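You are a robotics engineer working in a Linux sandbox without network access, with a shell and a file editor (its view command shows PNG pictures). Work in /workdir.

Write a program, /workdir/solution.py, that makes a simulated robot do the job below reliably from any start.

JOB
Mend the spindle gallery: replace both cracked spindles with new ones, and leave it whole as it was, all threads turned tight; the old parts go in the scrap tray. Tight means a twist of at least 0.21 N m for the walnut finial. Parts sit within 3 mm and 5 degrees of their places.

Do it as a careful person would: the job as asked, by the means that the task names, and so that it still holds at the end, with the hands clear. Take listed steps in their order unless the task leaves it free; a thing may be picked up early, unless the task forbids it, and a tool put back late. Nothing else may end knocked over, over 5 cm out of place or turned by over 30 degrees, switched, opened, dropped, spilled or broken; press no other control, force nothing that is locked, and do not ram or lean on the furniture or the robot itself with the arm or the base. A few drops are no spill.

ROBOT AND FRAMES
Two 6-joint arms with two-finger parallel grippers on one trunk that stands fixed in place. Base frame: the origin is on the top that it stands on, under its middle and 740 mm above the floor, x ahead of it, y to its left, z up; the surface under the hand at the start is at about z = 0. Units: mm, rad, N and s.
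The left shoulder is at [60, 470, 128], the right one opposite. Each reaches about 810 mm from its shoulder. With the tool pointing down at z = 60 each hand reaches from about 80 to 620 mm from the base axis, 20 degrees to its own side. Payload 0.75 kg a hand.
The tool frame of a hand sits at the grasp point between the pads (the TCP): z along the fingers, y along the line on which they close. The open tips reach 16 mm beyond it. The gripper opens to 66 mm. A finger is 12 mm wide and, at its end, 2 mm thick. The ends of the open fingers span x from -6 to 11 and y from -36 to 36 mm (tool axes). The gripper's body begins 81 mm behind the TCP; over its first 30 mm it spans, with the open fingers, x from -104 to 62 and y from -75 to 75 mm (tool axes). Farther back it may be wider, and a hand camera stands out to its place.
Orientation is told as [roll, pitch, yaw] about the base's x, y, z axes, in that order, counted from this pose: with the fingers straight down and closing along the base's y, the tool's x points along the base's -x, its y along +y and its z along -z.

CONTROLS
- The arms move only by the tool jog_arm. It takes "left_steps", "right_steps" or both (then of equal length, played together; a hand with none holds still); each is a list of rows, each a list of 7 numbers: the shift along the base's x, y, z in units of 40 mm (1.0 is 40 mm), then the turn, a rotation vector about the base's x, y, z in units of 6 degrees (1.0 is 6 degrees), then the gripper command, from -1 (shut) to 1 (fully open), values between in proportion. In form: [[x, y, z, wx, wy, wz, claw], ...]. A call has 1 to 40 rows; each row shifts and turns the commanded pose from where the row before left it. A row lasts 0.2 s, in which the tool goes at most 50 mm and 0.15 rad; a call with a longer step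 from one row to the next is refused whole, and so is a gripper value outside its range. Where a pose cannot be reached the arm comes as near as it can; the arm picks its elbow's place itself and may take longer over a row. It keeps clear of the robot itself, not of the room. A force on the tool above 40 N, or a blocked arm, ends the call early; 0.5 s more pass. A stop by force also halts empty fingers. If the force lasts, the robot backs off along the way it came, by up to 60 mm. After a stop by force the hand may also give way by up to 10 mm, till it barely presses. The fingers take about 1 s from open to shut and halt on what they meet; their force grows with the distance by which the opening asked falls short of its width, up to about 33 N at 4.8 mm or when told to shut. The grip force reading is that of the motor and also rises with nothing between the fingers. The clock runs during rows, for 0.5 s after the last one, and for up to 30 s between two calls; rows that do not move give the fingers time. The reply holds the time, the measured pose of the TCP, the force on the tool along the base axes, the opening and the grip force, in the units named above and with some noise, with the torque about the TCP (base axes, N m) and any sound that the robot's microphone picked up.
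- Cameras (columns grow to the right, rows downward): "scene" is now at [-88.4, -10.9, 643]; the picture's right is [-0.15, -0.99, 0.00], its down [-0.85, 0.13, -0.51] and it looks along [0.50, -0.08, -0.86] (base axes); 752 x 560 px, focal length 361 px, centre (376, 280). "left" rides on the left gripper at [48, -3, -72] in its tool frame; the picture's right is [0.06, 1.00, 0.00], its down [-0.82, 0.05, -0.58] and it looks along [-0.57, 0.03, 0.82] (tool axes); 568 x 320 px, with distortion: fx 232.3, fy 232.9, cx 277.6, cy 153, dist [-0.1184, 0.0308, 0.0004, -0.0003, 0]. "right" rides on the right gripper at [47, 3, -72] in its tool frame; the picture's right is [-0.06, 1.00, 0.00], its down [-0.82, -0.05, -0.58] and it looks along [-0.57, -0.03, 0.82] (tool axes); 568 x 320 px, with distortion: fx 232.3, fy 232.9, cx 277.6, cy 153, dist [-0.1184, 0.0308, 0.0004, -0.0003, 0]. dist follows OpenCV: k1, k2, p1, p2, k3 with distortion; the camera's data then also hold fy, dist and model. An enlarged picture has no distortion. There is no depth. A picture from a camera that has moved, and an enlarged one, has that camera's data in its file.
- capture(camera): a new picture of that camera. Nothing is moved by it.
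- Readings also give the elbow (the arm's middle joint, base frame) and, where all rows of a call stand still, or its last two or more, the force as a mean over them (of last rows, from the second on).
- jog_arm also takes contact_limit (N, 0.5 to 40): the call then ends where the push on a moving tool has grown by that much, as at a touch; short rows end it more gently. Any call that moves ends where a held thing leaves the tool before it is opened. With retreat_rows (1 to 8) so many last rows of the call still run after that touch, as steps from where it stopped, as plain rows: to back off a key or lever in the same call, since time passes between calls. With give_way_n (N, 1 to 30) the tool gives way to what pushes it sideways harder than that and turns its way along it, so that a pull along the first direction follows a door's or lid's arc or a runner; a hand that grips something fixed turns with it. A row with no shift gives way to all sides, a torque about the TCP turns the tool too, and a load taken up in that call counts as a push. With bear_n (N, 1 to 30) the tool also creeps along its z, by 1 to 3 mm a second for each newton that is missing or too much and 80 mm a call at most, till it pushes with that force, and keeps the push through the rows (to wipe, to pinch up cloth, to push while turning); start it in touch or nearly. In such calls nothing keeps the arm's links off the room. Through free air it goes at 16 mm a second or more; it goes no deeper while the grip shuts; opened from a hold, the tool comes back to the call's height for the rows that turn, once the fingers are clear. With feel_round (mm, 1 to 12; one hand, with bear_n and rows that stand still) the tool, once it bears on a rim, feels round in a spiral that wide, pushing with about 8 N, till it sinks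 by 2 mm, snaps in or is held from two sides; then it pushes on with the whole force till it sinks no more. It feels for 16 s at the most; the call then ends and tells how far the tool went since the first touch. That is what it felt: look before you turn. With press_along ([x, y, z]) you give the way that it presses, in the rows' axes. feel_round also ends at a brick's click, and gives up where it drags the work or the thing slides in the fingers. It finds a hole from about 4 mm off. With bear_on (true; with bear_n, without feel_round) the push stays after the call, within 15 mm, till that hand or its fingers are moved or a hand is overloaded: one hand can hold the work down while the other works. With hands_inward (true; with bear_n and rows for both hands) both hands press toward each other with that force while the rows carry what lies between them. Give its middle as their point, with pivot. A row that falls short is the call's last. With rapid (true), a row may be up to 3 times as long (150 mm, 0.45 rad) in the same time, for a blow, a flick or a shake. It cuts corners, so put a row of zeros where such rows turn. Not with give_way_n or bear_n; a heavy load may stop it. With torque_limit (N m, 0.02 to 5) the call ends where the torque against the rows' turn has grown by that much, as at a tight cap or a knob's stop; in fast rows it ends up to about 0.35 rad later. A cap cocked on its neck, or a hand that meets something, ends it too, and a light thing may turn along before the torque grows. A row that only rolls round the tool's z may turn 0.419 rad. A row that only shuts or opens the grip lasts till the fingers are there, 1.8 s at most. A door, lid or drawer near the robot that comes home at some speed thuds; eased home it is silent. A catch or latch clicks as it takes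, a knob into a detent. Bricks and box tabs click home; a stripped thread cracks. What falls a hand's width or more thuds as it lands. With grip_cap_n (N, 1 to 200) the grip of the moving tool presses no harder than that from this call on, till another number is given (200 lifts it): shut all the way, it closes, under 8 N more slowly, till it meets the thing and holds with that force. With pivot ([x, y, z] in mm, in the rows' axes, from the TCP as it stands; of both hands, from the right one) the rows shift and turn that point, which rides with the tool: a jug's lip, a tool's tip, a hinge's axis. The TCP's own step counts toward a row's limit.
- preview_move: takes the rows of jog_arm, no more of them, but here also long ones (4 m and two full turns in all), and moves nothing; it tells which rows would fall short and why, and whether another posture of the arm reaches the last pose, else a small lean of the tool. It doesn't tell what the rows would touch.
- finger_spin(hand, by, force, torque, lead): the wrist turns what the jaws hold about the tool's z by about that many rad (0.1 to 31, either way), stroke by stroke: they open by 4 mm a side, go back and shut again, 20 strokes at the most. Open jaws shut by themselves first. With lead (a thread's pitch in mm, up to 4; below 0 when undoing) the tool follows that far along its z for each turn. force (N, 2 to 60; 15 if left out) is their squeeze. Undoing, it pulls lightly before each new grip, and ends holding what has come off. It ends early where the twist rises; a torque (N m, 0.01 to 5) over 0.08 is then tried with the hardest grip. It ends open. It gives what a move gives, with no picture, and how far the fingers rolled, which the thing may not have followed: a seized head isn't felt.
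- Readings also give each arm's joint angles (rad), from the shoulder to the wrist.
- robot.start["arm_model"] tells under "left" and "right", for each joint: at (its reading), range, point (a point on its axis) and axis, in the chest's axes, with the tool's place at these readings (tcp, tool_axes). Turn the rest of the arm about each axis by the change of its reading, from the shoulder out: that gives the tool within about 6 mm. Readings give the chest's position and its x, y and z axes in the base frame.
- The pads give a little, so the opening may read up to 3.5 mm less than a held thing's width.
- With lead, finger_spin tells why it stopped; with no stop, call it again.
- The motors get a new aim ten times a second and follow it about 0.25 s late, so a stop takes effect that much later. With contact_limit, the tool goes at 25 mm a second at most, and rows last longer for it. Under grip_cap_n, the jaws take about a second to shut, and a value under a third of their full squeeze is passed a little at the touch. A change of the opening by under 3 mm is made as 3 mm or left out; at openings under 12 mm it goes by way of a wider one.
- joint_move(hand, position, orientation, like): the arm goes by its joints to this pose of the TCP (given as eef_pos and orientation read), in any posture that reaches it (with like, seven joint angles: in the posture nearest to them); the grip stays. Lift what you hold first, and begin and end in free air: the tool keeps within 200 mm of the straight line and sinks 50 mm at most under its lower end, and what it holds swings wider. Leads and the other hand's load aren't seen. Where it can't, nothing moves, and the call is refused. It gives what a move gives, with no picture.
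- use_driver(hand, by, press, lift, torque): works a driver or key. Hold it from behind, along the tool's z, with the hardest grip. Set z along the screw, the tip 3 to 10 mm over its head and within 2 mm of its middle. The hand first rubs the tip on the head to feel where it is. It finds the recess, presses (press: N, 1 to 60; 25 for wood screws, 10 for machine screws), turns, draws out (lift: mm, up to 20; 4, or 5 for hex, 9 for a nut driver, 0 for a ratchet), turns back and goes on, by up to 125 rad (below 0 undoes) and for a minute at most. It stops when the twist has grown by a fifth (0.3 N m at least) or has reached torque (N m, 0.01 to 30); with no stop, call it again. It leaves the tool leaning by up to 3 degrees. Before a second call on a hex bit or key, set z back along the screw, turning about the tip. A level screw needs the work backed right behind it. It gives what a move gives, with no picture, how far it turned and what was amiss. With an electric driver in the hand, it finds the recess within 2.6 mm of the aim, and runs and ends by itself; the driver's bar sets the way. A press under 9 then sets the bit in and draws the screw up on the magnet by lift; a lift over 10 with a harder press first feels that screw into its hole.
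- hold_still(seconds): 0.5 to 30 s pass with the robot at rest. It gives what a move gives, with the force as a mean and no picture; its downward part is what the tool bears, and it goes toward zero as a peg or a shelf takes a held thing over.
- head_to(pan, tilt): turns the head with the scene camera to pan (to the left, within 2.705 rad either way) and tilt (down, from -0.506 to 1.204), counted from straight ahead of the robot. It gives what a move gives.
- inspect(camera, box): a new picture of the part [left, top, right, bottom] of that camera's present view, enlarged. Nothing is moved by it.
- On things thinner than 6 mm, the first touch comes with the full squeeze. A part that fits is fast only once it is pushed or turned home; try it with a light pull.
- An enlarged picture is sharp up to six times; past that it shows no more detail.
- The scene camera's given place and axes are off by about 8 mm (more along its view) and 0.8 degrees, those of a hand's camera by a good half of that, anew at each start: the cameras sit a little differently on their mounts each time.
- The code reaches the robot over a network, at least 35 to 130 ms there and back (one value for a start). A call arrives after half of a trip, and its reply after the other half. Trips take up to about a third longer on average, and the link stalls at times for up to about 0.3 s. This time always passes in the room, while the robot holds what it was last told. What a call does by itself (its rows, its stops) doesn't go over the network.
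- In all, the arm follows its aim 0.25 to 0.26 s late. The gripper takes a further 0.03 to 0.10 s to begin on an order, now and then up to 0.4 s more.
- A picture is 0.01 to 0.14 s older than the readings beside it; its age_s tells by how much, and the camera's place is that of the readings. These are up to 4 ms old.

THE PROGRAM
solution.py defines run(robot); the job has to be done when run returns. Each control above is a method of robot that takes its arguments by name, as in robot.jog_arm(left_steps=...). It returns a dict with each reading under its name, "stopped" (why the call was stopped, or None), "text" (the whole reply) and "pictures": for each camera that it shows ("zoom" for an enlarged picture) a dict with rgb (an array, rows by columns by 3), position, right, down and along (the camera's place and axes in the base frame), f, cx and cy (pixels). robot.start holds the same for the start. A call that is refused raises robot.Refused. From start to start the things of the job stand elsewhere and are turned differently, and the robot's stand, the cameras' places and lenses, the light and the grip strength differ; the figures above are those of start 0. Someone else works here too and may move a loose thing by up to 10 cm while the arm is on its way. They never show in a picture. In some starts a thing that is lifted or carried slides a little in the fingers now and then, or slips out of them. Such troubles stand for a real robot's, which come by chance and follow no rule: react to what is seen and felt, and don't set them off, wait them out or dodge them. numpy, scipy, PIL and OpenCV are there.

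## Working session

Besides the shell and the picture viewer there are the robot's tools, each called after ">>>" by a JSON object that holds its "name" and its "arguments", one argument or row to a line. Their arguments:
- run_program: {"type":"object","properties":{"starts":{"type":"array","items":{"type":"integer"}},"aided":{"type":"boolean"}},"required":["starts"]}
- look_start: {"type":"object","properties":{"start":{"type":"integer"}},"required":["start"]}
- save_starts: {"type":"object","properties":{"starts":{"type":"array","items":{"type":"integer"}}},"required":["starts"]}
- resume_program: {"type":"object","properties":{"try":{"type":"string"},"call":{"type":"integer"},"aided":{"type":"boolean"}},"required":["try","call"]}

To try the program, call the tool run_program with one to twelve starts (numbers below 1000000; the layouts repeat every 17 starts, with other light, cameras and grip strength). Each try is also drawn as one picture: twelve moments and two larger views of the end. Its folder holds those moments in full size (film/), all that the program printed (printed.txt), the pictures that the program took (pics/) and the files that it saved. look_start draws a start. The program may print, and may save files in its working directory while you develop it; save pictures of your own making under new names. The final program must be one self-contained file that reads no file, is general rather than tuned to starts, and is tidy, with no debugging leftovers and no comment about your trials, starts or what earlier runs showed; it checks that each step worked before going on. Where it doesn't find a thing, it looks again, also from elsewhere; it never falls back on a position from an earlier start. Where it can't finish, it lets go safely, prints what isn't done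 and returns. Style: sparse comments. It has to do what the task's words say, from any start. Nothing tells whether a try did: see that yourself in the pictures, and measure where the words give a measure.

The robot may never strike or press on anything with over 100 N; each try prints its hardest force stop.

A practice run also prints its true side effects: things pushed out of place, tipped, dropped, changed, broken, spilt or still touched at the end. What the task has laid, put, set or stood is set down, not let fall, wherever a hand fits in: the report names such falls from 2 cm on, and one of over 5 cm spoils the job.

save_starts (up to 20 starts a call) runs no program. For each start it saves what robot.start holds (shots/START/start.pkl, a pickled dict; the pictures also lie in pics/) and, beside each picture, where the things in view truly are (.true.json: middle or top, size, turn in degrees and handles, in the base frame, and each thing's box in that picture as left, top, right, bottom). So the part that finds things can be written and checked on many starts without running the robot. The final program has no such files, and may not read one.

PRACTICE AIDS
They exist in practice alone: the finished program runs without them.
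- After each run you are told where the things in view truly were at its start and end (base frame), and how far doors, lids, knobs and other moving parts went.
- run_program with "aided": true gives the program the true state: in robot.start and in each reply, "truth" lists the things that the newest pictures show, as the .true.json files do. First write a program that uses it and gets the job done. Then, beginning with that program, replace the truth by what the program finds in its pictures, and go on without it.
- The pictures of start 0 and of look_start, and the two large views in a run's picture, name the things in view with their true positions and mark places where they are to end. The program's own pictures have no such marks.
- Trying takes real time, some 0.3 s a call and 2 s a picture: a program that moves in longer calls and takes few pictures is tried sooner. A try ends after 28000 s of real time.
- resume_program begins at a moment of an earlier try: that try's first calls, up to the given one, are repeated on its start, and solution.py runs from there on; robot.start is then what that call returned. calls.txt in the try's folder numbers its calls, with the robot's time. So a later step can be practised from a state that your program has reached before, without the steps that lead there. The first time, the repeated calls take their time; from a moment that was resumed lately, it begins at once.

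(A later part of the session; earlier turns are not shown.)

>>> {"name": "run_program", "arguments": {
  "starts": [5011,5013,5014,5015,5016,5017,5018,5019,5020,5021]
}}

```text
start 5011: the program ran to its end; ended at 904 s after 431 calls; force stops 0; side effects: none; picture: runs/072_start5011/film.png
truly, at the start (base frame, mm): oak rail base middle [236.0, 65.0, 77.0], turned -162.0 degrees; oak spindle middle [356.0, 103.0, 78.0], turned -162.0 degrees; oak spindle middle [319.0, 358.0, 70.0], turned -107.0 degrees; oak spindle middle [276.0, 77.0, 78.0], turned -162.0 degrees; oak spindle middle [305.0, 310.0, 70.0], turned -107.0 degrees; oak spindle middle [116.0, 26.0, 78.0], turned -162.0 degrees; oak handrail middle [236.0, 65.0, 135.0], turned -162.0 degrees; walnut finial middle [236.0, 65.0, 161.0], turned -162.0 degrees; cracked spindle middle [316.0, 90.0, 78.0], turned -162.0 degrees; scrap tray top [268.0, -332.0, 4.0], turned -72.0 degrees; spindle holder middle [378.0, 314.0, 11.0], turned -107.0 degrees; scrap tray middle [268.0, -332.0, 15.0], turned -72.0 degrees; leaflet middle [536.0, 1.0, 133.0], turned -98.0 degrees
truly, at the end (base frame, mm): oak rail base middle [233.0, 74.0, 77.0], turned -165.0 degrees; oak spindle middle [355.0, 107.0, 78.0], turned -165.0 degrees; oak spindle middle [314.0, 96.0, 78.0], turned -111.0 degrees; oak spindle middle [273.0, 85.0, 78.0], turned -165.0 degrees; oak spindle middle [193.0, 63.0, 78.0], turned 158.0 degrees; oak spindle middle [152.0, 52.0, 78.0], turned -165.0 degrees; oak spindle middle [112.0, 41.0, 78.0], turned -165.0 degrees; oak handrail middle [233.0, 74.0, 135.0], turned -165.0 degrees; walnut finial middle [233.0, 74.0, 161.0], turned 12.0 degrees; cracked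 spindle middle [264.0, -324.0, 13.0], turned 109.0 degrees; cracked spindle middle [278.0, -364.0, 13.0], turned 107.0 degrees; scrap tray top [268.0, -332.0, 4.0], turned -72.0 degrees; scrap tray middle [268.0, -332.0, 15.0], turned -72.0 degrees; walnut brace middle [333.0, 575.0, 18.0], turned -90.0 degrees; walnut brace middle [295.0, 575.0, 18.0], turned -90.0 degrees; walnut brace middle [371.0, 575.0, 18.0], turned -90.0 degrees

start 5013: the program ran to its end; ended at 1167 s after 578 calls; force stops 0; side effects: none; picture: runs/072_start5013/film.png
truly, at the start (base frame, mm): oak rail base middle [418.0, 9.0, 77.0], turned -71.0 degrees; oak spindle middle [377.0, 128.0, 78.0], turned -71.0 degrees; oak spindle middle [186.0, 267.0, 70.0], turned -62.0 degrees; oak spindle middle [404.0, 49.0, 78.0], turned -71.0 degrees; oak spindle middle [209.0, 222.0, 70.0], turned -62.0 degrees; oak spindle middle [445.0, -70.0, 78.0], turned -71.0 degrees; oak spindle middle [459.0, -110.0, 78.0], turned -71.0 degrees; oak handrail middle [418.0, 9.0, 135.0], turned -71.0 degrees; walnut finial middle [418.0, 9.0, 161.0], turned -71.0 degrees; cracked spindle middle [391.0, 89.0, 78.0], turned -71.0 degrees; cracked spindle middle [431.0, -30.0, 78.0], turned -71.0 degrees; scrap tray top [348.0, -312.0, 4.0], turned -76.0 degrees; spindle holder middle [259.0, 276.0, 11.0], turned -62.0 degrees; scrap tray middle [348.0, -312.0, 15.0], turned -76.0 degrees; leaflet middle [632.0, 58.0, 133.0], turned -89.0 degrees
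truly, at the end (base frame, mm): oak rail base middle [403.0, 23.0, 77.0], turned -74.0 degrees; oak spindle middle [370.0, 144.0, 78.0], turned -74.0 degrees; oak spindle middle [381.0, 103.0, 78.0], turned -70.0 degrees; oak spindle middle [392.0, 63.0, 78.0], turned -74.0 degrees; oak spindle middle [415.0, -18.0, 78.0], turned -70.0 degrees; oak spindle middle [426.0, -58.0, 78.0], turned -74.0 degrees; oak spindle middle [437.0, -99.0, 78.0], turned -74.0 degrees; oak handrail middle [403.0, 22.0, 135.0], turned -74.0 degrees; walnut finial middle [403.0, 23.0, 161.0], turned -59.0 degrees; cracked spindle middle [344.0, -296.0, 13.0], turned 105.0 degrees; cracked spindle middle [354.0, -327.0, 13.0], turned 104.0 degrees; scrap tray top [348.0, -312.0, 4.0], turned -76.0 degrees; walnut brace middle [333.0, 575.0, 18.0], turned -90.0 degrees; walnut brace middle [295.0, 575.0, 18.0], turned -90.0 degrees; scrap tray middle [348.0, -312.0, 15.0], turned -76.0 degrees; walnut brace middle [371.0, 575.0, 18.0], turned -90.0 degrees

start 5014: the program ran to its end; ended at 987 s after 479 calls; force stops 0; side effects: none; picture: runs/072_start5014/film.png
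truly, at the start (base frame, mm): oak rail base middle [198.0, 6.0, 77.0], turned -62.0 degrees; oak spindle middle [138.0, 117.0, 78.0], turned -62.0 degrees; oak spindle middle [248.0, 274.0, 70.0], turned -98.0 degrees; oak spindle middle [178.0, 43.0, 78.0], turned -62.0 degrees; oak spindle middle [241.0, 225.0, 70.0], turned -98.0 degrees; oak spindle middle [237.0, -68.0, 78.0], turned -62.0 degrees; oak spindle middle [257.0, -105.0, 78.0], turned -62.0 degrees; oak handrail middle [198.0, 6.0, 135.0], turned -62.0 degrees; walnut finial middle [198.0, 6.0, 161.0], turned -62.0 degrees; cracked spindle middle [158.0, 80.0, 78.0], turned -62.0 degrees; cracked spindle middle [218.0, -31.0, 78.0], turned -62.0 degrees; scrap tray top [222.0, -311.0, 4.0], turned -113.0 degrees; spindle holder middle [313.0, 240.0, 11.0], turned -98.0 degrees; scrap tray middle [222.0, -311.0, 15.0], turned -113.0 degrees; leaflet middle [579.0, -7.0, 133.0], turned -88.0 degrees
truly, at the end (base frame, mm): oak rail base middle [190.0, 26.0, 77.0], turned -60.0 degrees; oak spindle middle [128.0, 136.0, 78.0], turned -60.0 degrees; oak spindle middle [211.0, -10.0, 78.0], turned -163.0 degrees; oak spindle middle [169.0, 63.0, 78.0], turned -60.0 degrees; oak spindle middle [148.0, 99.0, 78.0], turned 90.0 degrees; oak spindle middle [232.0, -47.0, 78.0], turned -60.0 degrees; oak spindle middle [252.0, -83.0, 78.0], turned -60.0 degrees; oak handrail middle [190.0, 26.0, 135.0], turned -60.0 degrees; walnut finial middle [190.0, 26.0, 161.0], turned -6.0 degrees; cracked spindle middle [214.0, -326.0, 13.0], turned -113.0 degrees; cracked spindle middle [228.0, -294.0, 13.0], turned -113.0 degrees; scrap tray top [221.0, -311.0, 4.0], turned -113.0 degrees; walnut brace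 middle [333.0, 575.0, 18.0], turned -90.0 degrees; walnut brace middle [295.0, 575.0, 18.0], turned -90.0 degrees; walnut brace middle [371.0, 575.0, 18.0], turned -90.0 degrees; walnut brace middle [257.0, 575.0, 18.0], turned -90.0 degrees

start 5015: the program ran to its end; ended at 1067 s after 514 calls; force stops 0; side effects: none; picture: runs/072_start5015/film.png
truly, at the start (base frame, mm): oak rail base middle [258.0, -34.0, 77.0], turned -51.0 degrees; oak spindle middle [178.0, 64.0, 78.0], turned -51.0 degrees; oak spindle middle [205.0, 232.0, 70.0], turned -90.0 degrees; oak spindle middle [231.0, -1.0, 78.0], turned -51.0 degrees; oak spindle middle [205.0, 182.0, 70.0], turned -90.0 degrees; oak spindle middle [311.0, -99.0, 78.0], turned -51.0 degrees; oak spindle middle [337.0, -131.0, 78.0], turned -51.0 degrees; oak handrail middle [258.0, -34.0, 135.0], turned -51.0 degrees; walnut finial middle [258.0, -34.0, 161.0], turned -51.0 degrees; cracked spindle middle [205.0, 31.0, 78.0], turned -51.0 degrees; cracked spindle middle [284.0, -66.0, 78.0], turned -51.0 degrees; scrap tray top [319.0, -339.0, 4.0], turned -102.0 degrees; spindle holder middle [274.0, 207.0, 11.0], turned -90.0 degrees; scrap tray middle [319.0, -339.0, 15.0], turned -102.0 degrees; leaflet middle [571.0, 58.0, 133.0], turned -106.0 degrees
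truly, at the end (base frame, mm): oak rail base middle [250.0, -43.0, 77.0], turned -54.0 degrees; oak spindle middle [175.0, 58.0, 78.0], turned -54.0 degrees; oak spindle middle [275.0, -77.0, 78.0], turned -71.0 degrees; oak spindle middle [225.0, -9.0, 78.0], turned -54.0 degrees; oak spindle middle [200.0, 25.0, 78.0], turned -90.0 degrees; oak spindle middle [299.0, -111.0, 78.0], turned -54.0 degrees; oak spindle middle [325.0, -144.0, 78.0], turned -54.0 degrees; oak handrail middle [250.0, -43.0, 135.0], turned -54.0 degrees; walnut finial middle [250.0, -43.0, 161.0], turned -4.0 degrees; cracked spindle middle [322.0, -320.0, 13.0], turned 78.0 degrees; cracked spindle middle [316.0, -355.0, 13.0], turned -102.0 degrees; scrap tray top [319.0, -339.0, 4.0], turned -102.0 degrees; scrap tray middle [319.0, -339.0, 15.0], turned -102.0 degrees; walnut brace middle [333.0, 575.0, 18.0], turned -90.0 degrees; walnut brace middle [295.0, 575.0, 18.0], turned -90.0 degrees; walnut brace middle [371.0, 575.0, 18.0], turned -90.0 degrees

start 5016: the program ran to its end; ended at 1063 s after 508 calls; force stops 0; side effects: none; picture: runs/072_start5016/film.png
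truly, at the start (base frame, mm): oak rail base middle [323.0, -38.0, 77.0], turned -128.0 degrees; oak spindle middle [401.0, 62.0, 78.0], turned -128.0 degrees; oak spindle middle [280.0, 292.0, 70.0], turned -99.0 degrees; oak spindle middle [349.0, -4.0, 78.0], turned -128.0 degrees; oak spindle middle [272.0, 243.0, 70.0], turned -99.0 degrees; oak spindle middle [271.0, -104.0, 78.0], turned -128.0 degrees; oak spindle middle [246.0, -137.0, 78.0], turned -128.0 degrees; oak handrail middle [323.0, -38.0, 135.0], turned -128.0 degrees; walnut finial middle [323.0, -38.0, 161.0], turned -128.0 degrees; cracked spindle middle [375.0, 29.0, 78.0], turned -128.0 degrees; cracked spindle middle [297.0, -71.0, 78.0], turned -128.0 degrees; scrap tray top [300.0, -309.0, 4.0], turned -120.0 degrees; scrap tray middle [300.0, -309.0, 15.0], turned -120.0 degrees; spindle holder middle [344.0, 257.0, 11.0], turned -99.0 degrees; leaflet middle [621.0, -6.0, 133.0], turned -88.0 degrees
truly, at the end (base frame, mm): oak rail base middle [309.0, -59.0, 77.0], turned -129.0 degrees; oak spindle middle [388.0, 39.0, 78.0], turned -129.0 degrees; oak spindle middle [362.0, 6.0, 78.0], turned -143.0 degrees; oak spindle middle [335.0, -26.0, 78.0], turned -129.0 degrees; oak spindle middle [283.0, -92.0, 78.0], turned -160.0 degrees; oak spindle middle [256.0, -124.0, 78.0], turned -129.0 degrees; oak spindle middle [230.0, -157.0, 78.0], turned -129.0 degrees; oak handrail middle [309.0, -59.0, 135.0], turned -129.0 degrees; walnut finial middle [309.0, -59.0, 161.0], turned 159.0 degrees; cracked spindle middle [309.0, -295.0, 13.0], turned 60.0 degrees; cracked spindle middle [291.0, -322.0, 13.0], turned -120.0 degrees; scrap tray top [301.0, -307.0, 4.0], turned -120.0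 degrees; scrap tray middle [301.0, -307.0, 15.0], turned -120.0 degrees; walnut brace middle [333.0, 575.0, 18.0], turned -90.0 degrees; walnut brace middle [295.0, 575.0, 18.0], turned -90.0 degrees; walnut brace middle [371.0, 575.0, 18.0], turned -90.0 degrees

start 5017: the program ran to its end; ended at 1086 s after 503 calls; force stops 0; side effects: none; picture: runs/072_start5017/film.png
truly, at the start (base frame, mm): oak rail base middle [260.0, 6.0, 77.0], turned -104.0 degrees; oak spindle middle [291.0, 128.0, 78.0], turned -104.0 degrees; oak spindle middle [188.0, 293.0, 70.0], turned -64.0 degrees; oak spindle middle [270.0, 46.0, 78.0], turned -104.0 degrees; oak spindle middle [209.0, 248.0, 70.0], turned -64.0 degrees; oak spindle middle [240.0, -76.0, 78.0], turned -104.0 degrees; oak spindle middle [230.0, -117.0, 78.0], turned -104.0 degrees; oak handrail middle [260.0, 6.0, 135.0], turned -104.0 degrees; walnut finial middle [260.0, 6.0, 161.0], turned -104.0 degrees; cracked spindle middle [280.0, 87.0, 78.0], turned -104.0 degrees; cracked spindle middle [250.0, -35.0, 78.0], turned -104.0 degrees; scrap tray top [202.0, -301.0, 4.0], turned -97.0 degrees; spindle holder middle [261.0, 300.0, 11.0], turned -64.0 degrees; leaflet middle [538.0, -33.0, 133.0], turned -81.0 degrees; scrap tray middle [202.0, -301.0, 15.0], turned -97.0 degrees
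truly, at the end (base frame, mm): oak rail base middle [259.0, 19.0, 77.0], turned -106.0 degrees; oak spindle middle [295.0, 140.0, 78.0], turned -106.0 degrees; oak spindle middle [247.0, -21.0, 78.0], turned -83.0 degrees; oak spindle middle [271.0, 60.0, 78.0], turned -106.0 degrees; oak spindle middle [283.0, 100.0, 78.0], turned -72.0 degrees; oak spindle middle [236.0, -61.0, 78.0], turned -106.0 degrees; oak spindle middle [224.0, -102.0, 78.0], turned -106.0 degrees; oak handrail middle [259.0, 19.0, 135.0], turned -106.0 degrees; walnut finial middle [259.0, 19.0, 161.0], turned -43.0 degrees; cracked spindle middle [206.0, -276.0, 13.0], turned 83.0 degrees; cracked spindle middle [200.0, -315.0, 13.0], turned 83.0 degrees; scrap tray top [202.0, -301.0, 4.0], turned -97.0 degrees; walnut brace middle [333.0, 575.0, 18.0], turned -90.0 degrees; walnut brace middle [295.0, 575.0, 18.0], turned -90.0 degrees; spindle holder middle [261.0, 300.0, 11.0], turned -64.0 degrees; walnut brace middle [371.0, 575.0, 18.0], turned -90.0 degrees
TROUBLE 377 start_thread Trouble('the gallery is not where it was')

start 5018: the program ran to its end; ended at 992 s after 467 calls; force stops 0; side effects: none; picture: runs/072_start5018/film.png
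truly, at the start (base frame, mm): oak rail base middle [284.0, 63.0, 77.0], turned -62.0 degrees; oak spindle middle [226.0, 174.0, 78.0], turned -62.0 degrees; oak spindle middle [134.0, 346.0, 70.0], turned -82.0 degrees; oak spindle middle [265.0, 100.0, 78.0], turned -62.0 degrees; oak spindle middle [140.0, 296.0, 70.0], turned -82.0 degrees; oak spindle middle [323.0, -12.0, 78.0], turned -62.0 degrees; oak spindle middle [343.0, -49.0, 78.0], turned -62.0 degrees; oak handrail middle [284.0, 63.0, 135.0], turned -62.0 degrees; walnut finial middle [284.0, 63.0, 161.0], turned -62.0 degrees; cracked spindle middle [245.0, 137.0, 78.0], turned -62.0 degrees; cracked spindle middle [304.0, 26.0, 78.0], turned -62.0 degrees; scrap tray top [228.0, -263.0, 4.0], turned -112.0 degrees; spindle holder middle [206.0, 330.0, 11.0], turned -82.0 degrees; scrap tray middle [228.0, -263.0, 15.0], turned -112.0 degrees; walnut brace middle [271.0, 625.0, 18.0], turned -90.0 degrees; walnut brace middle [233.0, 625.0, 18.0], turned -90.0 degrees
truly, at the end (base frame, mm): oak rail base middle [270.0, 66.0, 77.0], turned -66.0 degrees; oak spindle middle [218.0, 180.0, 78.0], turned -66.0 degrees; oak spindle middle [288.0, 28.0, 78.0], turned 32.0 degrees; oak spindle middle [253.0, 104.0, 78.0], turned -66.0 degrees; oak spindle middle [236.0, 142.0, 78.0], turned -82.0 degrees; oak spindle middle [305.0, -11.0, 78.0], turned -66.0 degrees; oak spindle middle [322.0, -49.0, 78.0], turned -66.0 degrees; oak handrail middle [270.0, 66.0, 135.0], turned -66.0 degrees; walnut finial middle [270.0, 66.0, 161.0], turned -91.0 degrees; cracked spindle middle [223.0, -278.0, 13.0], turned -112.0 degrees; cracked spindle middle [240.0, -236.0, 13.0], turned -112.0 degrees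; scrap tray top [228.0, -263.0, 4.0], turned -112.0 degrees; spindle holder middle [205.0, 330.0, 11.0], turned -83.0 degrees; walnut brace middle [271.0, 625.0, 18.0], turned -90.0 degrees; scrap tray middle [228.0, -263.0, 15.0], turned -112.0 degrees; walnut brace middle [233.0, 625.0, 18.0], turned -90.0 degrees

start 5019: the program ran to its end; ended at 989 s after 458 calls; force stops 0; side effects: none; picture: runs/072_start5019/film.png
truly, at the start (base frame, mm): oak rail base middle [196.0, 45.0, 77.0], turned -78.0 degrees; oak spindle middle [170.0, 168.0, 78.0], turned -78.0 degrees; oak spindle middle [141.0, 349.0, 70.0], turned -82.0 degrees; oak spindle middle [187.0, 86.0, 78.0], turned -78.0 degrees; oak spindle middle [147.0, 299.0, 70.0], turned -82.0 degrees; oak spindle middle [214.0, -37.0, 78.0], turned -78.0 degrees; oak spindle middle [223.0, -78.0, 78.0], turned -78.0 degrees; oak handrail middle [196.0, 45.0, 135.0], turned -78.0 degrees; walnut finial middle [196.0, 45.0, 161.0], turned -78.0 degrees; cracked spindle middle [178.0, 127.0, 78.0], turned -78.0 degrees; cracked spindle middle [205.0, 4.0, 78.0], turned -78.0 degrees; scrap tray top [157.0, -280.0, 4.0], turned -128.0 degrees; spindle holder middle [212.0, 333.0, 11.0], turned -82.0 degrees; walnut brace middle [321.0, 575.0, 18.0], turned -90.0 degrees; walnut brace middle [283.0, 575.0, 18.0], turned -90.0 degrees; leaflet middle [451.0, 20.0, 133.0], turned -86.0 degrees
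truly, at the end (base frame, mm): oak rail base middle [197.0, 61.0, 77.0], turned -81.0 degrees; oak spindle middle [178.0, 186.0, 78.0], turned -81.0 degrees; oak spindle middle [203.0, 20.0, 78.0], turned 72.0 degrees; oak spindle middle [191.0, 103.0, 78.0], turned -81.0 degrees; oak spindle middle [184.0, 145.0, 78.0], turned -89.0 degrees; oak spindle middle [210.0, -22.0, 78.0], turned -81.0 degrees; oak spindle middle [216.0, -63.0, 78.0], turned -81.0 degrees; oak handrail middle [197.0, 61.0, 135.0], turned -81.0 degrees; walnut finial middle [197.0, 61.0, 161.0], turned 99.0 degrees; cracked spindle middle [161.0, -272.0, 13.0], turned -128.0 degrees; cracked spindle middle [142.0, -297.0, 13.0], turned -128.0 degrees; scrap tray top [154.0, -283.0, 4.0], turned -128.0 degrees; walnut brace middle [321.0, 575.0, 18.0], turned -90.0 degrees; walnut brace middle [283.0, 575.0, 18.0], turned -90.0 degrees; spindle holder middle [212.0, 334.0, 11.0], turned -83.0 degrees; walnut brace middle [245.0, 575.0, 18.0], turned -90.0 degrees

start 5020: the program ran to its end; ended at 1007 s after 514 calls; force stops 0; side effects: none; picture: runs/072_start5020/film.png
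truly, at the start (base frame, mm): oak rail base middle [353.0, 62.0, 77.0], turned -54.0 degrees; oak spindle middle [278.0, 163.0, 78.0], turned -54.0 degrees; oak spindle middle [276.0, 348.0, 70.0], turned -94.0 degrees; oak spindle middle [328.0, 96.0, 78.0], turned -54.0 degrees; oak spindle middle [273.0, 298.0, 70.0], turned -94.0 degrees; oak spindle middle [403.0, -5.0, 78.0], turned -54.0 degrees; oak spindle middle [428.0, -39.0, 78.0], turned -54.0 degrees; oak handrail middle [353.0, 62.0, 135.0], turned -54.0 degrees; walnut finial middle [353.0, 62.0, 161.0], turned -54.0 degrees; cracked spindle middle [303.0, 130.0, 78.0], turned -54.0 degrees; cracked spindle middle [378.0, 28.0, 78.0], turned -54.0 degrees; scrap tray top [218.0, -299.0, 4.0], turned -106.0 degrees; spindle holder middle [343.0, 318.0, 11.0], turned -94.0 degrees; scrap tray middle [218.0, -299.0, 15.0], turned -106.0 degrees; leaflet middle [614.0, 58.0, 133.0], turned -89.0 degrees
truly, at the end (base frame, mm): oak rail base middle [350.0, 66.0, 77.0], turned -53.0 degrees; oak spindle middle [274.0, 166.0, 78.0], turned -53.0 degrees; oak spindle middle [300.0, 132.0, 78.0], turned -157.0 degrees; oak spindle middle [325.0, 99.0, 78.0], turned -53.0 degrees; oak spindle middle [376.0, 32.0, 78.0], turned -159.0 degrees; oak spindle middle [401.0, -1.0, 78.0], turned -53.0 degrees; oak spindle middle [427.0, -34.0, 78.0], turned -53.0 degrees; oak handrail middle [350.0, 66.0, 135.0], turned -53.0 degrees; walnut finial middle [350.0, 66.0, 161.0], turned 95.0 degrees; cracked spindle middle [212.0, -315.0, 13.0], turned -106.0 degrees; cracked spindle middle [222.0, -283.0, 13.0], turned -106.0 degrees; scrap tray top [218.0, -299.0, 4.0], turned -106.0 degrees; spindle holder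 middle [343.0, 318.0, 11.0], turned -94.0 degrees; walnut brace middle [333.0, 575.0, 18.0], turned -90.0 degrees; walnut brace middle [295.0, 575.0, 18.0], turned -90.0 degrees; walnut brace middle [371.0, 575.0, 18.0], turned -90.0 degrees

start 5021: the program ran to its end; ended at 958 s after 455 calls; force stops 0; side effects: none; picture: runs/072_start5021/film.png
truly, at the start (base frame, mm): oak rail base middle [241.0, -19.0, 77.0], turned -57.0 degrees; oak spindle middle [172.0, 87.0, 78.0], turned -57.0 degrees; oak spindle middle [164.0, 265.0, 70.0], turned -67.0 degrees; oak spindle middle [218.0, 16.0, 78.0], turned -57.0 degrees; oak spindle middle [184.0, 219.0, 70.0], turned -67.0 degrees; oak spindle middle [287.0, -89.0, 78.0], turned -57.0 degrees; oak spindle middle [311.0, -124.0, 78.0], turned -57.0 degrees; oak handrail middle [241.0, -19.0, 135.0], turned -57.0 degrees; walnut finial middle [241.0, -19.0, 161.0], turned -57.0 degrees; cracked spindle middle [195.0, 51.0, 78.0], turned -57.0 degrees; cracked spindle middle [264.0, -54.0, 78.0], turned -57.0 degrees; scrap tray top [215.0, -306.0, 4.0], turned -79.0 degrees; spindle holder middle [237.0, 270.0, 11.0], turned -67.0 degrees; scrap tray middle [215.0, -306.0, 15.0], turned -79.0 degrees; leaflet middle [575.0, 121.0, 133.0], turned -102.0 degrees
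truly, at the end (base frame, mm): oak rail base middle [237.0, -28.0, 77.0], turned -58.0 degrees; oak spindle middle [170.0, 79.0, 78.0], turned -58.0 degrees; oak spindle middle [259.0, -63.0, 78.0], turned -69.0 degrees; oak spindle middle [215.0, 8.0, 78.0], turned -58.0 degrees; oak spindle middle [192.0, 44.0, 78.0], turned -178.0 degrees; oak spindle middle [281.0, -99.0, 78.0], turned -58.0 degrees; oak spindle middle [303.0, -135.0, 78.0], turned -58.0 degrees; oak handrail middle [237.0, -27.0, 135.0], turned -58.0 degrees; walnut finial middle [237.0, -28.0, 161.0], turned -80.0 degrees; cracked spindle middle [212.0, -294.0, 13.0], turned -79.0 degrees; cracked spindle middle [220.0, -331.0, 13.0], turned -79.0 degrees; scrap tray top [215.0, -306.0, 4.0], turned -79.0 degrees; walnut brace middle [333.0, 575.0, 18.0], turned -90.0 degrees; walnut brace middle [295.0, 575.0, 18.0], turned -90.0 degrees; walnut brace middle [371.0, 575.0, 18.0], turned -90.0 degrees; walnut brace middle [257.0, 575.0, 18.0], turned -90.0 degrees
```

```bash
cd /workdir; for d in runs/072_*; do echo $d jm=$(grep -c joint_move $d/calls.txt) $(grep CHECKP $d/log.txt | tail -1); grep "lower finial\|lower [a-z]* [0-9.]* [1-9] " $d/log.txt; done; grep -n -B22 "^TROUBLE" runs/072_start5017/log.txt | cut -c1-150; grep -n "STEP" runs/072_start5013/log.txt | tr '\n' ' '
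```

```text
runs/072_start5011 jm=7 CHECKPOINT 428_check_result call 428 rss 211 cpu 65
   lower finial 10.0 0 [ 0.1  -0.27 13.01] [-0.21  0.56  6.49] tilt 0.3
   lower finial 10.0 0 [ 0.1  -0.27 13.01] [-1.26  0.2   5.39] tilt 1.1
runs/072_start5013 jm=11 CHECKPOINT 576_check_result call 576 rss 242 cpu 72
   lower finial 10.0 0 [-0.63 -0.42 13.05] [-0.3   1.3   9.31] tilt 0.1
   lower finial 10.0 0 [-0.63 -0.42 13.05] [-1.15  2.2   5.15] tilt 0.7
runs/072_start5014 jm=5 CHECKPOINT 476_check_result call 476 rss 217 cpu 71
   lower finial 10.0 0 [ 0.21  0.1  13.  ] [-0.14 -0.67  9.04] tilt 0.2
   lower finial 10.0 0 [ 0.21  0.1  13.  ] [0.69 0.28 8.88] tilt 0.5
   lower finial 10.0 1 [ 0.9  -0.23 12.29] [ 0.82 -0.16  9.09] tilt 0.0
   lower finial 10.0 1 [ 0.9  -0.23 12.29] [-1.45  1.28  5.23] tilt 1.6
runs/072_start5015 jm=8 CHECKPOINT 511_check_result call 511 rss 218 cpu 79
   lower finial 10.0 0 [-0.22 -0.34 12.69] [-0.05 -0.35  6.88] tilt 0.3
   lower finial 10.0 0 [-0.22 -0.34 12.69] [ 0.58 -1.9   4.72] tilt 1.6
runs/072_start5016 jm=6 CHECKPOINT 505_check_result call 505 rss 231 cpu 72
   lower finial 10.0 0 [ 0.3   0.29 11.84] [0.84 0.64 9.6 ] tilt 0.3
   lower finial 10.0 0 [ 0.3   0.29 11.84] [ 2.26 -1.67  9.55] tilt 1.9
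   lower finial 10.0 1 [-0.3  -0.1  13.19] [-0.15 -0.32  6.83] tilt 0.2
   lower finial 10.0 1 [-0.3  -0.1  13.19] [-1.08 -5.01  1.76] tilt 3.5
runs/072_start5017 jm=8 CHECKPOINT 500_check_result call 500 rss 229 cpu 83
   lower finial 10.0 0 [-0.05  0.3  11.52] [0.03 0.37 7.12] tilt 0.3
   lower finial 10.0 0 [-0.05  0.3  11.52] [-0.24  1.35  4.88] tilt 0.2
runs/072_start5018 jm=8 CHECKPOINT 464_check_result call 464 rss 228 cpu 68
   lower finial 10.0 0 [-0.04 -0.37 12.51] [ 0.04 -0.31  8.33] tilt 0.2
   lower finial 10.0 0 [-0.04 -0.37 12.51] [-1.17  0.65  4.67] tilt 1.5
runs/072_start5019 jm=6 CHECKPOINT 455_check_result call 455 rss 228 cpu 67
   lower finial 10.0 0 [ 0.05  0.02 13.21] [-0.5  -1.04  8.99] tilt 0.1
   lower finial 10.0 0 [ 0.05  0.02 13.21] [-0.53  0.35  8.04] tilt 1.4
runs/072_start5020 jm=6 CHECKPOINT 511_check_result call 511 rss 240 cpu 73
   lower spindle 10.0 1 [-0.38  0.56 12.84] [-0.3   0.16  4.67] tilt 0.6
   lower handrail 10.0 1 [ 0.9  -0.12 12.24] [ 0.85 -0.06  3.96] tilt 0.1
   lower finial 10.0 0 [-0.22  0.11 12.01] [-0.07 -0.17  6.86] tilt 0.3
   lower finial 10.0 0 [-0.22  0.11 12.01] [-0.99  0.09  5.52] tilt 1.3
runs/072_start5021 jm=6 CHECKPOINT 452_check_result call 452 rss 234 cpu 68
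   lower spindle 10.0 1 [-0.26  1.02 11.83] [-0.34  0.16  5.95] tilt 0.3
   lower finial 10.0 0 [-0.29 -0.08 11.93] [-0.15 -0.66  6.81] tilt 0.6
   lower finial 10.0 0 [-0.29 -0.08 11.93] [ 0.22 -1.37  5.21] tilt 1.4
294-  fit 110 ['left '] finial 65/1.00 z 0.8
295-   agree 0 fini 65/1.00
296-  fit 111 ['left '] finial 97/1.00 z 1.0
297-   agree 0 fini 97/1.00
298-   miss [0.54 1.29 1.54] [-0.18  0.18 -0.48]
299-   held finial 0.1 [ 0.04 -0.33 22.02]
300-STEP start_thread 374
301-CHECKPOINT 374_start_thread call 374 rss 229 cpu 74
302-  fit 112 ['left '] finial 57/1.00 gallery 19/0.59 handrai 43/0.81 spindle 0/0.00 z 1.2
303-   agree 0 gall 19/0.59 fini 57/1.00
304-  fit 113 ['left '] finial 59/1.00 gallery 20/0.62 handrai 44/0.80 spindle 0/0.00 z 1.1
305-  fit 114 ['left '] finial 59/1.00 gallery 19/0.59 handrai 45/0.82 spindle 0/0.00 z 1.2
306-  fit 115 ['left '] finial 59/1.00 gallery 19/0.59 handrai 46/0.82 spindle 0/0.00 z 1.2
307-  fit 116 ['left '] finial 59/1.00 gallery 20/0.62 handrai 46/0.82 spindle 0/0.00 z 1.2
308-   agree 4 gall 20/0.62 fini 59/1.00
309-  fit 117 ['left '] finial 57/0.98 gallery 19/0.59 handrai 45/0.80 spindle 0/0.00 z 1.0
310-  fit 118 ['left '] finial 56/0.97 gallery 19/0.59 handrai 46/0.82 spindle 0/0.00 z 1.0
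311-  fit 119 ['left '] finial 58/1.00 gallery 19/0.59 handrai 45/0.82 spindle 0/0.00 z 1.0
312-  fit 120 ['left '] finial 56/0.98 gallery 19/0.59 handrai 45/0.80 spindle 0/0.00 z 1.0
313-  fit 121 ['left '] finial 56/0.98 gallery 19/0.59 handrai 46/0.82 spindle 0/0.00 z 1.0
314-   agree 9 gall 19/0.59 fini 58/1.00
315-Trouble: the gallery is not where it was
316:TROUBLE 377 start_thread Trouble('the gallery is not where it was')
3:STEP take_stock 0 17:STEP survey 5 23:STEP calibrate 7 29:STEP bring_within_reach 15 44:STEP unscrew 35 104:STEP set_finial_aside 123 112:STEP take_rail 138 121:STEP put_aside 148 129:STEP find_cracked 166 133:STEP pull 168 142:STEP pass_on 182 154:STEP scrap 197 163:STEP pull 206 172:STEP pass_on 221 184:STEP scrap 237 193:STEP take_spare 246 202:STEP insert 261 220:STEP take_spare 308 229:STEP insert 318 245:STEP take_rail 356 255:STEP seat_rail 371 279:STEP pick_up 427 290:STEP start_thread 438 311:STEP screw_down 468 370:STEP put_back 560 382:STEP check_result 576 
```

```bash
cd /workdir && ls && wc -l src/*.py && cat dev/mk.py && cat /tmp/unused.py 2>/dev/null
```

```text
__pycache__
dev
mont.py
pics
runs
shots
solution.py
src
src_v1
src_v10
src_v2
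src_v3
src_v4
src_v5
src_v6
src_v7
src_v8
src_v9
start0
    78 src/a2_parts.py
   250 src/a_geom.py
   429 src/b_vision.py
   290 src/c_arm.py
   196 src/d2_seek.py
   232 src/d_find.py
   199 src/e_hand.py
   696 src/f_job.py
  2370 total
import sys
sys.path.insert(0,'/workdir/dev')
from lib import source
src=source()
if len(sys.argv)==1: src=''.join(l for l in src.splitlines(True) if not l.rstrip().endswith('#D'))
open('/workdir/solution.py','w').write(src+''.join(open(f).read() for f in sys.argv[1:]))
import ast,re,collections
src=open('/workdir/solution.py').read()
t=ast.parse(src)
names=collections.Counter()
for n in ast.walk(t):
    if isinstance(n,ast.Name) and isinstance(n.ctx,ast.Load): names[n.id]+=1
    if isinstance(n,ast.Attribute) and isinstance(n.ctx,ast.Load): names[n.attr]+=1
for n in ast.walk(t):
    if isinstance(n,(ast.FunctionDef,ast.ClassDef)) and not names[n.name] and not n.name.startswith('__'): print('unused def',n.name,n.lineno)
    if isinstance(n,ast.Attribute) and isinstance(n.ctx,ast.Store) and not names[n.attr]: print('unused attr',n.attr,n.lineno)
    if isinstance(n,ast.Name) and isinstance(n.ctx,ast.Store) and not names[n.id] and n.id!='_': print('unused name',n.id,n.lineno)
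    if isinstance(n,(ast.Import,ast.ImportFrom)):
        for a in n.names:
            if not names[(a.asname or a.name)]: print('unused import',a.name)
for f in ast.walk(t):
    if isinstance(f,ast.FunctionDef):
        used={n.id for n in ast.walk(f) if isinstance(n,ast.Name) and isinstance(n.ctx,ast.Load)}
        for a in f.args.args:
            if a.arg not in used and a.arg not in('self','_'): print('unused arg',f.name,a.arg,f.lineno)
        for n in ast.walk(f):
            if isinstance(n,ast.Name) and isinstance(n.ctx,ast.Store) and n.id not in used and n.id!='_': print('unused local',f.name,n.id,n.lineno)
```

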